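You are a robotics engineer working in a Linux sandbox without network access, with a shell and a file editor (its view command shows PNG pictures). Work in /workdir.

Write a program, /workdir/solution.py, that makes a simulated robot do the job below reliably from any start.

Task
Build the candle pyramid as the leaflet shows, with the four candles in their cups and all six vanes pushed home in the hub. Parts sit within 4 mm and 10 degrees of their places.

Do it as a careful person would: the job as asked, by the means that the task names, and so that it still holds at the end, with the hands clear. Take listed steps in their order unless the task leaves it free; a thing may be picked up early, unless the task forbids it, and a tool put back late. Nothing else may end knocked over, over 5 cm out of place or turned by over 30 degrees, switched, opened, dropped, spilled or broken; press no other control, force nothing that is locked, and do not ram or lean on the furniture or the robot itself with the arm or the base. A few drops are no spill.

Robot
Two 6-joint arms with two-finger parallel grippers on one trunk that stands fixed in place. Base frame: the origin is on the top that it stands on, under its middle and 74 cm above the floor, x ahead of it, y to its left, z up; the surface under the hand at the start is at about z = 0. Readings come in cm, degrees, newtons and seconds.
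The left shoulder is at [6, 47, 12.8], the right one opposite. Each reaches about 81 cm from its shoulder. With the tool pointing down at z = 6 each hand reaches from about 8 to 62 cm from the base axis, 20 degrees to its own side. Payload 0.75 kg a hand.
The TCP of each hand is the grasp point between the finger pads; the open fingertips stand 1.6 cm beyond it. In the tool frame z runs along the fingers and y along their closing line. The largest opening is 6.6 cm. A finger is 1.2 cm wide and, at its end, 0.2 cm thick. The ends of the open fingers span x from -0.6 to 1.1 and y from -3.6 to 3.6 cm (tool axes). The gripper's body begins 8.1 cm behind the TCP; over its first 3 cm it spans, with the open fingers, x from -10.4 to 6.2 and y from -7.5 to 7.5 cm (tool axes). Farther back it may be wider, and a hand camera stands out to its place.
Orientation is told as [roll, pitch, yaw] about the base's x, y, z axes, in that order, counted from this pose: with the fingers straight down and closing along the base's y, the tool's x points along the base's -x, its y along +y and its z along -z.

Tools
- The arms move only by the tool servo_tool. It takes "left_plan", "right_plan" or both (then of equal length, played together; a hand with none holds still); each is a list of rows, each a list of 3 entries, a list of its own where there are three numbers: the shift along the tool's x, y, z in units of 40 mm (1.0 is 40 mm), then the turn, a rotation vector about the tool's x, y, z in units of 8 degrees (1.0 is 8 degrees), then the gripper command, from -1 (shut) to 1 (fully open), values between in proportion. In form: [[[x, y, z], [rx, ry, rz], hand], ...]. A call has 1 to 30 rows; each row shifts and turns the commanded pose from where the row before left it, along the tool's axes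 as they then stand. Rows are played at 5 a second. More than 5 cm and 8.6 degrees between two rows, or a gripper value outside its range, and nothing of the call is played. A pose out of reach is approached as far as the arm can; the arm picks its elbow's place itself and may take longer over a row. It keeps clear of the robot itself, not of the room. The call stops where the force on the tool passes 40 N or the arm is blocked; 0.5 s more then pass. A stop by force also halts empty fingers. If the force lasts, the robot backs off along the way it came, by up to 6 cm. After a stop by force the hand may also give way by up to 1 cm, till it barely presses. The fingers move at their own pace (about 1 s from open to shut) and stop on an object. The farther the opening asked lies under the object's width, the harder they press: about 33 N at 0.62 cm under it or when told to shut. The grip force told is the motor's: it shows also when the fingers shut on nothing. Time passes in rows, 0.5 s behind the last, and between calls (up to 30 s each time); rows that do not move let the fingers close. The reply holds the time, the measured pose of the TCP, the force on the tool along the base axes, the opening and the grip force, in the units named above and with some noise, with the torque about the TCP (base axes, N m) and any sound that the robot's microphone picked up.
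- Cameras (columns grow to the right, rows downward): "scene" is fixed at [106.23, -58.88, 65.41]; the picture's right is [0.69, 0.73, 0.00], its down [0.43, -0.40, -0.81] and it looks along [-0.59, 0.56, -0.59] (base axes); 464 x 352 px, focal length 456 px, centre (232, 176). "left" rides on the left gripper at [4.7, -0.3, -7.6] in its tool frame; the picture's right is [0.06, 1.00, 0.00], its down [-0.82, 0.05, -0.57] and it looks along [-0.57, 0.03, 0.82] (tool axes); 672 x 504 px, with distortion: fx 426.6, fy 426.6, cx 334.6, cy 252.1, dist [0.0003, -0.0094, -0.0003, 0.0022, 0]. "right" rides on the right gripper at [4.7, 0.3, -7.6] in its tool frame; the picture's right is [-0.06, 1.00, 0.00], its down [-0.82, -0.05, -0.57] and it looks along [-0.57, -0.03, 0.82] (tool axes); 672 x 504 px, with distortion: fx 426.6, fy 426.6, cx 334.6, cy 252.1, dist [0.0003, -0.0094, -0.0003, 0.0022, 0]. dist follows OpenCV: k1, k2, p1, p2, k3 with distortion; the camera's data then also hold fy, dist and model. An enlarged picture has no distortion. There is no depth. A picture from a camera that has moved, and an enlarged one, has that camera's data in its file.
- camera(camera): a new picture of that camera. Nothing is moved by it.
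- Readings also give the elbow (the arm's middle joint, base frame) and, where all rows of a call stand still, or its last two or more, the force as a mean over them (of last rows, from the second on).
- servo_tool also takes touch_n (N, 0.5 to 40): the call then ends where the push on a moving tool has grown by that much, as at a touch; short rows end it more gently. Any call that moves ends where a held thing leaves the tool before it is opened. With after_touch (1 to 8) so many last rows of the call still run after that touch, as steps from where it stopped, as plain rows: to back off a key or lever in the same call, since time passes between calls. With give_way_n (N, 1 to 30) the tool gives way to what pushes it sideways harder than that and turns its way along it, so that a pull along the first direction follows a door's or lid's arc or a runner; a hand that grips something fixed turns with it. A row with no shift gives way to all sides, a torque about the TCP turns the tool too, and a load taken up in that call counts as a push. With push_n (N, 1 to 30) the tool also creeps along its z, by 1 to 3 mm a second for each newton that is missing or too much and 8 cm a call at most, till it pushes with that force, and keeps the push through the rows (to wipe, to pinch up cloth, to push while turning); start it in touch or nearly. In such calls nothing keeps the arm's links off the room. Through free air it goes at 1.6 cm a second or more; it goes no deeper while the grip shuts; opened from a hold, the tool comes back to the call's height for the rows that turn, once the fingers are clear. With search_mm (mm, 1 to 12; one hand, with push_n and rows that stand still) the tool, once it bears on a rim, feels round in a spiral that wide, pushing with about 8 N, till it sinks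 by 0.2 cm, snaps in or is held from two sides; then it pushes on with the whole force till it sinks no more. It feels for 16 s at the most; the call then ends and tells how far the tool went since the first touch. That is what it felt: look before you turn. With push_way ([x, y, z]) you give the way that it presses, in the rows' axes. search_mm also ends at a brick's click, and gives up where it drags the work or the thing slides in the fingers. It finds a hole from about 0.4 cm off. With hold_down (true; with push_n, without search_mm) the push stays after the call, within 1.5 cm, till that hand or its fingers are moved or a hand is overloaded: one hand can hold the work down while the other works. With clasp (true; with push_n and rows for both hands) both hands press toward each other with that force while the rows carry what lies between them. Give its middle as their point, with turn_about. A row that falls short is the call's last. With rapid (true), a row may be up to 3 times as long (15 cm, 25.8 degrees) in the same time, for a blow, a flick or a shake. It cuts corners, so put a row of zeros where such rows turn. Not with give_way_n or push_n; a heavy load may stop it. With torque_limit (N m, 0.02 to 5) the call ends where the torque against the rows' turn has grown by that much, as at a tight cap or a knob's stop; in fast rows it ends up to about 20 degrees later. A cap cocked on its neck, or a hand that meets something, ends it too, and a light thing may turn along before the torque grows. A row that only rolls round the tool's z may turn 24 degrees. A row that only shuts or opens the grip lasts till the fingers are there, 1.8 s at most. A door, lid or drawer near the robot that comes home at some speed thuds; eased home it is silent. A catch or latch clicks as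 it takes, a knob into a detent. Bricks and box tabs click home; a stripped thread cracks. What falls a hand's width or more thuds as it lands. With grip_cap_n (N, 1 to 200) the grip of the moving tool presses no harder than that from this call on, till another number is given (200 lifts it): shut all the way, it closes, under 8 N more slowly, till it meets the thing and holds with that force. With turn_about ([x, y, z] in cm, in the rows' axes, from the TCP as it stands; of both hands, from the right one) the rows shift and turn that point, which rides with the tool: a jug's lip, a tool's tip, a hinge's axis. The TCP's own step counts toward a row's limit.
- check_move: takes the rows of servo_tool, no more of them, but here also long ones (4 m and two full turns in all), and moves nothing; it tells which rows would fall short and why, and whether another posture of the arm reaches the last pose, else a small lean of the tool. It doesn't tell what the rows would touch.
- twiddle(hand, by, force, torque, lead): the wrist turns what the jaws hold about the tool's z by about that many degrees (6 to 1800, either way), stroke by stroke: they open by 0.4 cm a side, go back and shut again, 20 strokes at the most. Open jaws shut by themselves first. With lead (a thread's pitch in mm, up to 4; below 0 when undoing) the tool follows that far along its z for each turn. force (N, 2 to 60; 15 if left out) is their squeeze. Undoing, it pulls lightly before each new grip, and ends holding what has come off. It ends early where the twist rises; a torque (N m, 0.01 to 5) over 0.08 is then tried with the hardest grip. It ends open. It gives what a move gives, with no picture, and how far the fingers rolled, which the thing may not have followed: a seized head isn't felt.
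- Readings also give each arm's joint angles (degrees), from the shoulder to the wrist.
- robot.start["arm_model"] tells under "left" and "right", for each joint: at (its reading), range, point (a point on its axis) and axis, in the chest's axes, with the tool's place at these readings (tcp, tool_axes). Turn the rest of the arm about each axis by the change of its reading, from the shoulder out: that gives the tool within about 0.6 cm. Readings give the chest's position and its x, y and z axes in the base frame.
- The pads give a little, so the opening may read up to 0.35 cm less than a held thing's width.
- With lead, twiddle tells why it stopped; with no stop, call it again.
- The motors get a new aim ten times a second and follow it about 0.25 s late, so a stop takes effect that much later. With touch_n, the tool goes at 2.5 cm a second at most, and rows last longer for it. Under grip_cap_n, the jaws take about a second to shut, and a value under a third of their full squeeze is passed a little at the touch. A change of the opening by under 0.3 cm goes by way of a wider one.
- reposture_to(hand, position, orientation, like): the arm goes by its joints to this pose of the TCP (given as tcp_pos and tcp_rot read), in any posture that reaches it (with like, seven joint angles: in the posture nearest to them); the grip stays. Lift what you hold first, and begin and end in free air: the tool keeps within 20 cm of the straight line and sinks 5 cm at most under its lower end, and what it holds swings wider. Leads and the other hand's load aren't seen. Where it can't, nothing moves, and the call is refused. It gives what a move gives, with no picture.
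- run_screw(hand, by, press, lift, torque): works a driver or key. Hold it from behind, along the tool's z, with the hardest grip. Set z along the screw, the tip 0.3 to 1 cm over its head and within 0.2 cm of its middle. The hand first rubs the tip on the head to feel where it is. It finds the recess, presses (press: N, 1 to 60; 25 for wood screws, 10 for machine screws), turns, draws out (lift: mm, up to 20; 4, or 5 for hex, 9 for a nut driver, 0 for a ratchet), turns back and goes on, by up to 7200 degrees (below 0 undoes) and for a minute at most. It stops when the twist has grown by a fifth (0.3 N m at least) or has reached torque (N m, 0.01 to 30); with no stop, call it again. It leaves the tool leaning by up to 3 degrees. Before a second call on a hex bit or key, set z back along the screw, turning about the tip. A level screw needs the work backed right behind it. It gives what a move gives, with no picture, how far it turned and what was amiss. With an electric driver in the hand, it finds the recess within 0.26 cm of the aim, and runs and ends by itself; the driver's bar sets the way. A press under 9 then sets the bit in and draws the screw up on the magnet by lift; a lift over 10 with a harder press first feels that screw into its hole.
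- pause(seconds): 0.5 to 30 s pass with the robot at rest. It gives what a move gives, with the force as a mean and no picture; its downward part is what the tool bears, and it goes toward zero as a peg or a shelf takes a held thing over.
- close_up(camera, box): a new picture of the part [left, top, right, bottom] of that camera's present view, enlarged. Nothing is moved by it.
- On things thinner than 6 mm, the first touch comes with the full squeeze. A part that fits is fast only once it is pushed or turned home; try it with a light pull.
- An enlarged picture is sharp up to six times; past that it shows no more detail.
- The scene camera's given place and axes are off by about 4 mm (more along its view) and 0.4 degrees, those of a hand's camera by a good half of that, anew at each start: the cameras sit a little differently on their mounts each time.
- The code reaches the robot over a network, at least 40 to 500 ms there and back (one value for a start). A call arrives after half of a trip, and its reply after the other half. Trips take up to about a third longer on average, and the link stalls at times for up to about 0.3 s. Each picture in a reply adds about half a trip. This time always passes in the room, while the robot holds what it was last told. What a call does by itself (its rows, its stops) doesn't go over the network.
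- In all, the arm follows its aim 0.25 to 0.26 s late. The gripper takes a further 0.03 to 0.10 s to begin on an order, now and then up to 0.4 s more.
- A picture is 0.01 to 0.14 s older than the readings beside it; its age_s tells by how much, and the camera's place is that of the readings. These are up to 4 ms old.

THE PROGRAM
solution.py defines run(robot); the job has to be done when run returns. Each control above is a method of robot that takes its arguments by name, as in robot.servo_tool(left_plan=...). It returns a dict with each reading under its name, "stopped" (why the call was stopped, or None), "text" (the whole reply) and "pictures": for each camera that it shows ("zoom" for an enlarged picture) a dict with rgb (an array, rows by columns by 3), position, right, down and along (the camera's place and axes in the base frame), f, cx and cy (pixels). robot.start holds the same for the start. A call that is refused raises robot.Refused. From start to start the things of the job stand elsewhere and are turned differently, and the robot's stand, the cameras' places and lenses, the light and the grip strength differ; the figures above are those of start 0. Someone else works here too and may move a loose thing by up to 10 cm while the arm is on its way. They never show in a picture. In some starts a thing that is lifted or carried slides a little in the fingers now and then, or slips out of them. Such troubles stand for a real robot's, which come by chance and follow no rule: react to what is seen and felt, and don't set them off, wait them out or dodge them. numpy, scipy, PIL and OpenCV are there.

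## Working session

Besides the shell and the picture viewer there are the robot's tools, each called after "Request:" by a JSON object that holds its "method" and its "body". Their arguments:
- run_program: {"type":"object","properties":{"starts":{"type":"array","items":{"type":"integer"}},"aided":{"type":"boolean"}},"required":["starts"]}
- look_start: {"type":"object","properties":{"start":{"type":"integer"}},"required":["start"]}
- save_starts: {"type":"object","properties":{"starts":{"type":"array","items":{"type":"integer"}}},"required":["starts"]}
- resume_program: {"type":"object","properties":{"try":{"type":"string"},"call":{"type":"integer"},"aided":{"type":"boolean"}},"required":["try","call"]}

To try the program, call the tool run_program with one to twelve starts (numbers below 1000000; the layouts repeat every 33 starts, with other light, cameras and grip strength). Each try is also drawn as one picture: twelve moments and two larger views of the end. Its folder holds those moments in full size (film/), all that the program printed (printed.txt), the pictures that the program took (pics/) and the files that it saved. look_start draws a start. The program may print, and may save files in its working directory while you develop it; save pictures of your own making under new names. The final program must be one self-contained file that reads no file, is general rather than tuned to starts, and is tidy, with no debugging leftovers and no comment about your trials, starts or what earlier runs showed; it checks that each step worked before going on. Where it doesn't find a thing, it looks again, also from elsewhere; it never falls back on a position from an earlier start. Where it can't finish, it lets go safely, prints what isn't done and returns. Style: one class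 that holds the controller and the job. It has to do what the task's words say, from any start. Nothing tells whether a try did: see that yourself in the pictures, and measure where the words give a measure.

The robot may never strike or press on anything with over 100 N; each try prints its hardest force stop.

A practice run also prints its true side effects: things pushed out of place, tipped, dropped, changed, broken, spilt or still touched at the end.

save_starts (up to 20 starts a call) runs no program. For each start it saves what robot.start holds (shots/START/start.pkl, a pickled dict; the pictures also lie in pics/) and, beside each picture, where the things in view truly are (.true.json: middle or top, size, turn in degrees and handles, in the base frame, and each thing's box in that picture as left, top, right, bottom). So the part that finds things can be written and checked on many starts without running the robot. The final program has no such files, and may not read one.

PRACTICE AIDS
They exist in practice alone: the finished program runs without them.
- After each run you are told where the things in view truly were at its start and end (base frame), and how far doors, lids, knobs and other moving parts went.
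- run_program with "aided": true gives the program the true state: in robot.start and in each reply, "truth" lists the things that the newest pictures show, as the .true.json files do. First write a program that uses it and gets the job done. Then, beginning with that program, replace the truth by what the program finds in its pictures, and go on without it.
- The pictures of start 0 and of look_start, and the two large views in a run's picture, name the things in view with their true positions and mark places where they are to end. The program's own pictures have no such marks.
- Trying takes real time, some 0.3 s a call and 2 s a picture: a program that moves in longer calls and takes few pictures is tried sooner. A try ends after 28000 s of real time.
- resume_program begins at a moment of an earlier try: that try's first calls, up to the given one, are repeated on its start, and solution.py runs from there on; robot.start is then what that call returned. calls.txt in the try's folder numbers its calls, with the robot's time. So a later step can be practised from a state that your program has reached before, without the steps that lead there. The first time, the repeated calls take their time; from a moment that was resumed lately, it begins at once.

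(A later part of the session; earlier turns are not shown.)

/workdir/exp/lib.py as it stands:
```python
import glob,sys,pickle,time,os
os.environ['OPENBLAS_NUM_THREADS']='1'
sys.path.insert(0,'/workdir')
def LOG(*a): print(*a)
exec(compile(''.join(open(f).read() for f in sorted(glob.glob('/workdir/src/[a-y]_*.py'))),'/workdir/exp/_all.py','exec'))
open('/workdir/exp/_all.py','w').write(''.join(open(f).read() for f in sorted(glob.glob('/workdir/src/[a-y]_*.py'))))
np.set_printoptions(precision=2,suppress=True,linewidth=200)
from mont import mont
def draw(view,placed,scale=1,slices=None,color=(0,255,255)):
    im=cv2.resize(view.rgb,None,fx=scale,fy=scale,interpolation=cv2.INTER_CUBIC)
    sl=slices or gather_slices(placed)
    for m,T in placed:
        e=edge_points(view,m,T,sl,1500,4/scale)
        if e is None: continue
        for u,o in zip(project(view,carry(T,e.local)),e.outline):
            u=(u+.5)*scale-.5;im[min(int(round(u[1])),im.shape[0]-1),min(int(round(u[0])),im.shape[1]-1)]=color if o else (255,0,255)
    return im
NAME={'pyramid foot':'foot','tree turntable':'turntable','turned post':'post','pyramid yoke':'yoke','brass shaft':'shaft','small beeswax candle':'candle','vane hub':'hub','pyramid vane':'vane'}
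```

```bash
cd /workdir; tail -n +14 runs/017_start0/log.txt | cut -c1-330
```

```text
[16 14s] vane adopt True 0.77
[16 14s] vane adopt False 0.77
[16 14s] turntable adopt True 0.93
[16 14s] shaft adopt False 0.66
[17 14s]   look left f427 hand:+1.00/z2.6/s0.8 yoke:+0.93/z1.6/s0.9 vane:+0.78/z1.0/s0.4 vane:+0.82/z0.6/s0.3 vane:+0.93/z0.6/s0.9 vane:+0.93/z1.0/s0.5 vane:+0.95/z1.4/s0.9
[19 52s]   look left f427 hand:+0.96/z1.2/s1.0 foot:+0.93/z2.4/s0.8 turntable:+0.88/z1.2/s0.5 post:+0.81/z0.7/s0.4 post:+0.74/z1.1/s0.6 yoke:+0.88/z2.6/s0.8 shaft:-0.35/z0.6/s1.0 hub:+0.90/z0.9/s0.1 vane:+0.96/z0.7/s0.7
[20 52s]   look right f427 hand:+0.98/z1.7/s1.0 foot:?0.31/z3.2/s0.1 turntable:+0.86/z1.1/s0.6 post:+0.95/z0.8/s0.6 post:+0.84/z0.8/s0.9 yoke:+0.97/z0.9/s0.4 shaft:-0.29/z2.2/s1.0 candle:+0.83/z1.2/s0.7 candle:+0.79/z0.5/s0.6 candle:+0.83/z1.3/s0.6 candle:+0.94/z1.5/s0.4 hub:?0.57/z0.4/s0.0
[22 57s]   look right f427 hand:+0.94/z1.0/s1.0 foot:+0.91/z2.2/s0.9 turntable:+0.90/z1.5/s0.7 yoke:+0.98/z0.9/s0.6 shaft:?0.10/z0.1/s1.0 vane:+0.86/z0.7/s0.3 vane:+0.90/z0.9/s0.8 vane:+0.70/z0.4/s0.3 vane:+0.93/z1.0/s0.7 vane:+0.84/z1.6/s0.6 vane:?0.47/z0.6/s0.3
[22 57s] TRUTH foot d[-0.59 -0.03 -0.16] | turntable d[-0.53 -0.07 -0.17] | post d[-0.49 -0.2  -0.01] | post d[-0.52 -0.12 -0.02] | yoke d[-0.5   0.06 -0.33] | shaft d[21.05 -0.34 -0.62] | candle d[-0.6  -0.09  0.01] | candle d[-0.55 -0.04  0.01] | candle d[-0.67 -0.06  0.  ] | candle d[-0.56 -0.02  0.04] | hub d[-0.54 -0.04 -0.
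[22 57s] plan turntable right 0.06 True
[24 64s]   look right f427 turntable:+0.93/z0.9/s0.5
[25 64s]   look scene f2192 turntable:+0.89/z1.4/s0.7
[27 68s] gripped turntable 1.69 1.78 33.2
[29 69s]   look right f427 turntable:+0.90/z0.3/s0.4
[31 74s]   look right f427 foot:+0.84/z1.2/s0.2 turntable:+0.91/z0.3/s0.4
[32 74s]   look scene f2608 foot:+0.86/z1.4/s0.6 turntable:+0.78/z0.7/s0.6
[34 78s]   look left f645 foot:+0.83/z1.9/s0.5 turntable:+0.85/z1.2/s0.5
[34 78s] doubt [0.02 0.02 0.02]
[34 78s] TRUTH foot [48.0, -2.0, 2.9] t0 d[-0.47 -0.02 -0.15] | turntable [47.8, -2.1, 7.6] t1 d[-0.42  0.06 -0.18] | 
[36 81s] peck 1 [[-0.07  0.04  0.32]] [1.0, 2.5, 1.8]
[37 82s] down [[ 0.03  0.1  -0.03]] [2.1, 2.8, 8.9]
[38 82s]   look right f427 foot:+0.68/z1.5/s0.2 turntable:+0.91/z0.4/s0.4
[39 82s]   look scene f2638 foot:+0.82/z0.8/s0.6 turntable:+0.83/z0.7/s0.6
[40 82s]   look left f657 foot:+0.86/z3.5/s0.5 turntable:+0.86/z1.8/s0.5
[40 82s] doubt [0.01 0.02 0.01]
[40 82s] TRUTH foot [48.0, -2.0, 2.9] t0 d[-0.44 -0.01 -0.15] | turntable [48.0, -1.9, 5.4] t0 d[-0.43 -0.04 -0.12] | 
[40 82s] in [[-0.    0.07  0.03]]
[43 87s]   look scene f2515 foot:+0.79/z0.6/s0.7 turntable:+0.90/z0.4/s0.7
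[44 87s]   look left f668 foot:+0.87/z1.0/s0.6 turntable:+0.90/z1.2/s0.6
[44 87s] left [ 0.08  0.03  0.03  0.   -0.    0.  ]
[44 87s] TRUTH foot [48.0, -2.0, 2.9] t0 d[-0.43 -0.02 -0.14] | turntable [48.0, -1.9, 5.4] t0 d[-0.43 -0.03 -0.12] | 
[44 87s] cpu 36.05 real 139.47
[44 87s] plan post right 1.93 True
[47 97s]   look right f427 post:+0.86/z0.9/s0.7
[48 97s]   look scene f2156 post:+0.82/z2.2/s0.4
[51 102s] gripped post 1.47 1.58 33.8
[53 104s]   look right f427 post:+0.88/z0.4/s0.7
[56 116s]   look right f427 post:+0.73/z1.0/s0.8
[57 116s]   look scene f2304 foot:+0.96/z0.7/s0.3 post:+0.72/z1.5/s0.2
[59 119s]   look left f567 foot:+0.90/z1.0/s0.5 post:+0.93/z2.7/s0.6
[60 119s]   look left f567 foot:+0.91/z0.9/s0.6 post:+0.93/z1.6/s0.6
[60 119s] doubt [0.03 0.03 0.02]
[60 119s] TRUTH foot [48.0, -2.0, 2.9] t0 d[-0.44 -0.03 -0.13] | post [48.0, 4.1, 12.7] t180 d[-0.45 -0.04 -0.13] | 
[62 123s] peck 1.3 [[ 0.04 -0.05  0.66]] [0.8, 0.6, 1.6]
[63 125s] down [[ 0.04 -0.05  0.05]] [-7.3, -4.4, 3.4]
[65 128s] pressed 4 [[ 0.24 -0.33  0.06]] [-6.6, -5.3, -0.9]
[67 131s] pressed 10 [[ 1.05 -1.78 -1.37]] [11.9, 6.4, 0.4]
[68 133s] TEXT servo_tool stopped in row 6 (right hand): the force on the tool passed its limit at 42 N (the readings are from after the stop); the commanded pose is now the measured one stops so far: 1, the hardest at 42 N | stopped in row 6 (right hand): the force on the tool passed its limit at 42 N (the readings are from aft
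[68 133s] heckpoint(b, seat.kind.name) // File "solution.py", line 1837, in fill // return self.insert(plan.arm, seat, goal) // File "solution.py", line 1816, in insert // self.press({arm: (-way * force, carry(self.place(arm.hand), tips()).mean(0))}) // File "solution.py", line 1656, in press // self.play(aims) // File "solution
```

```bash
cd /workdir; head -14 runs/017_start0/log.txt | cut -c1-200; ls runs/017_start0/pics | head -8; cat exp/off1.py; python3 -c "
import json;print(json.load(open('/workdir/runs/017_start0/pics/'+sorted(__import__('os').listdir('/workdir/runs/017_start0/pics'))[8])))" 2>&1 | cut -c1-600
```

```text
[0 0s] start
[16 14s] board 0.85
[16 14s] board 0.79
[16 14s] stand 0.68
[16 14s] post adopt False 0.84
[16 14s] foot adopt True 0.86
[16 14s] candle adopt True 0.93
[16 14s] candle adopt True 0.97
[16 14s] hub adopt False 0.82
[16 14s] vane adopt True 0.94
[16 14s] vane adopt True 0.89
[16 14s] vane adopt True 0.92
[16 14s] vane adopt True 0.75
[16 14s] vane adopt True 0.77
000_left.json
000_left.png
000_right.json
000_right.png
000_scene.json
000_scene.png
008_scene.json
008_scene.png
from lib import *
class Fake:
    def __init__(s,r):
        s.L=pickle.load(open(f'/workdir/runs/009_start{r}/log.pkl','rb'))
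        st=pickle.load(open(f'/workdir/shots/0/start.pkl','rb'))
        s.state=dict(s.L[0]['state']);s.start=dict(s.state);s.start['arm_model']=st['arm_model']
        pk={l['cam']:l for l in s.L[::-1] if l['tag']=='park'}
        s.start['pictures']={'scene':s.L[0]['pic'],'left':pk['left']['pic'],'right':pk['right']['pic']}
    def camera(s,camera): return dict(s.state,pictures={camera:s.start['pictures'][camera]})
    def close_up(s,camera,box):
        t=f'tile{round(box[0]/116)}{round(box[1]/88)}'
        for l in s.L:
            if l['tag']==t: return dict(s.state,pictures={'zoom':l['pic']})
        p=dict(s.L[0]['pic']);b=[int(x) for x in box];p['rgb']=cv2.resize(p['rgb'][b[1]:b[3],b[0]:b[2]],None,fx=4,fy=4);p['f']*=4;p['cx']=(p['cx']-b[0])*4;p['cy']=(p['cy']-b[1])*4
        return dict(s.state,pictures={'zoom':p})
def report(b,truth):
    out=[]
    for p in b.parts:
        if not p.known: out.append(p.name+' MISSING');continue
        c=carry(b.place(p),p.model.middle);ts=[t for t in truth if NAME.get(t['name'])==p.name]
        t=min(ts,key=lambda t:norm(c-t['centre']));p.name=='vane' and p is b.parts[-1] and out.append(f'n{len(ts)}');out.append(f"{p.name[:2]}{norm(c-t['centre']):.1f}"+(f"/t{angle_between(b.place(p)[:3,2],EZ):.0f}:{t['tilt']}" if p.name in('hub','yoke','turntable') else ''))
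    return ' '.join(out)
if __name__=='__main__':
  import lib
  if len(sys.argv)>2: lib.LOG=lambda *a:None
  for r in sys.argv[1:]:
    f=Fake(r);b=PyramidBuilder(f);t=time.time();V=[];pan=b.panorama
    b.panorama=lambda:(V.append(pan()),V[-1])[1]
    b.survey();print(r,f'{time.time()-t:.1f}s',report(b,f.L[0]['truth']))
    eye=inverse(b.place(b.scene));cv2.imwrite(f'/tmp/s{r}.png',draw(V[0],[(m,eye@T) for m,T in b.solids()])[...,::-1])
{'position': [106.23, -58.88, 65.41], 'right': [0.6873, 0.7264, 0.0], 'down': [0.4258, -0.4028, -0.8102], 'along': [-0.5885, 0.5568, -0.5862], 'f': 1825.5, 'cx': 928.0, 'cy': 0.0, 'age_s': 0.098}
```

```bash
cd /workdir; ls; wc src/*.py exp/*.py; ls runs
```

```text
__pycache__
build.sh
exp
m.png
m2.png
m_scene.png
mont.py
pics
runs
shots
solution.py
src
start0
tr.py
   241   1344  10419 src/a_geom.py
    89    672   4273 src/a_kin.py
   277   2004  14158 src/a_parts.py
   190   1344   9783 src/b_view.py
   207   1385  10569 src/c_fit.py
   158    906   8167 src/d_state.py
   219   1498  12676 src/e_look.py
   185   1326  11167 src/f_plan.py
   128    826   6970 src/g_move.py
   175    899   9140 src/h_job.py
  1860  12185  97122 exp/_all.py
    11     28    505 exp/an8.py
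    26     61   1364 exp/an8b.py
    41    104   2402 exp/an8c.py
    12     42    563 exp/an8d.py
    25     71   1626 exp/an8e.py
     7     27    398 exp/an8f.py
    48    134   2655 exp/base.py
    47    153   3037 exp/base2.py
     0      0      0 exp/c_shim.py
    18     46   1430 exp/chk1.py
    32    114   2117 exp/col.py
    18     69   1208 exp/col2.py
    14     44   1032 exp/conv.py
    19     52   1171 exp/d3.py
   107    692   5873 exp/dev.py
    50    150   2310 exp/dims.py
    46    176   2792 exp/dims2.py
    13     21    805 exp/e1.py
    26     58   1493 exp/e2.py
    34     85   2116 exp/e3.py
    18     50    934 exp/e4.py
    72    245   4208 exp/fing.py
    18     59   1138 exp/lib.py
    13     26    740 exp/mos.py
    30     96   1896 exp/off1.py
    16     43    973 exp/off2.py
    17     51    916 exp/pl.py
    53    122   4362 exp/pm.py
    42    150   2421 exp/reach.py
    24     79   1761 exp/rect.py
    11     67    623 exp/run1.py
    20    139   1215 exp/run2.py
    24     52   1055 exp/t.py
     9     23    347 exp/t1.py
  4690  27718 251930 total
003_start2
004_start0
005_start0
006_start0
006_start10
006_start5
007_start0
007_start10
007_start21
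007_start5
008_start0
008_start10
008_start5
009_start100
009_start101
009_start104
009_start107
009_start113
009_start123
009_start125
009_start129
010_start0
011_start0
012_start0
013_start0
014_start0
014_start5
015_start0
016_start0
016_start5
017_start0
```

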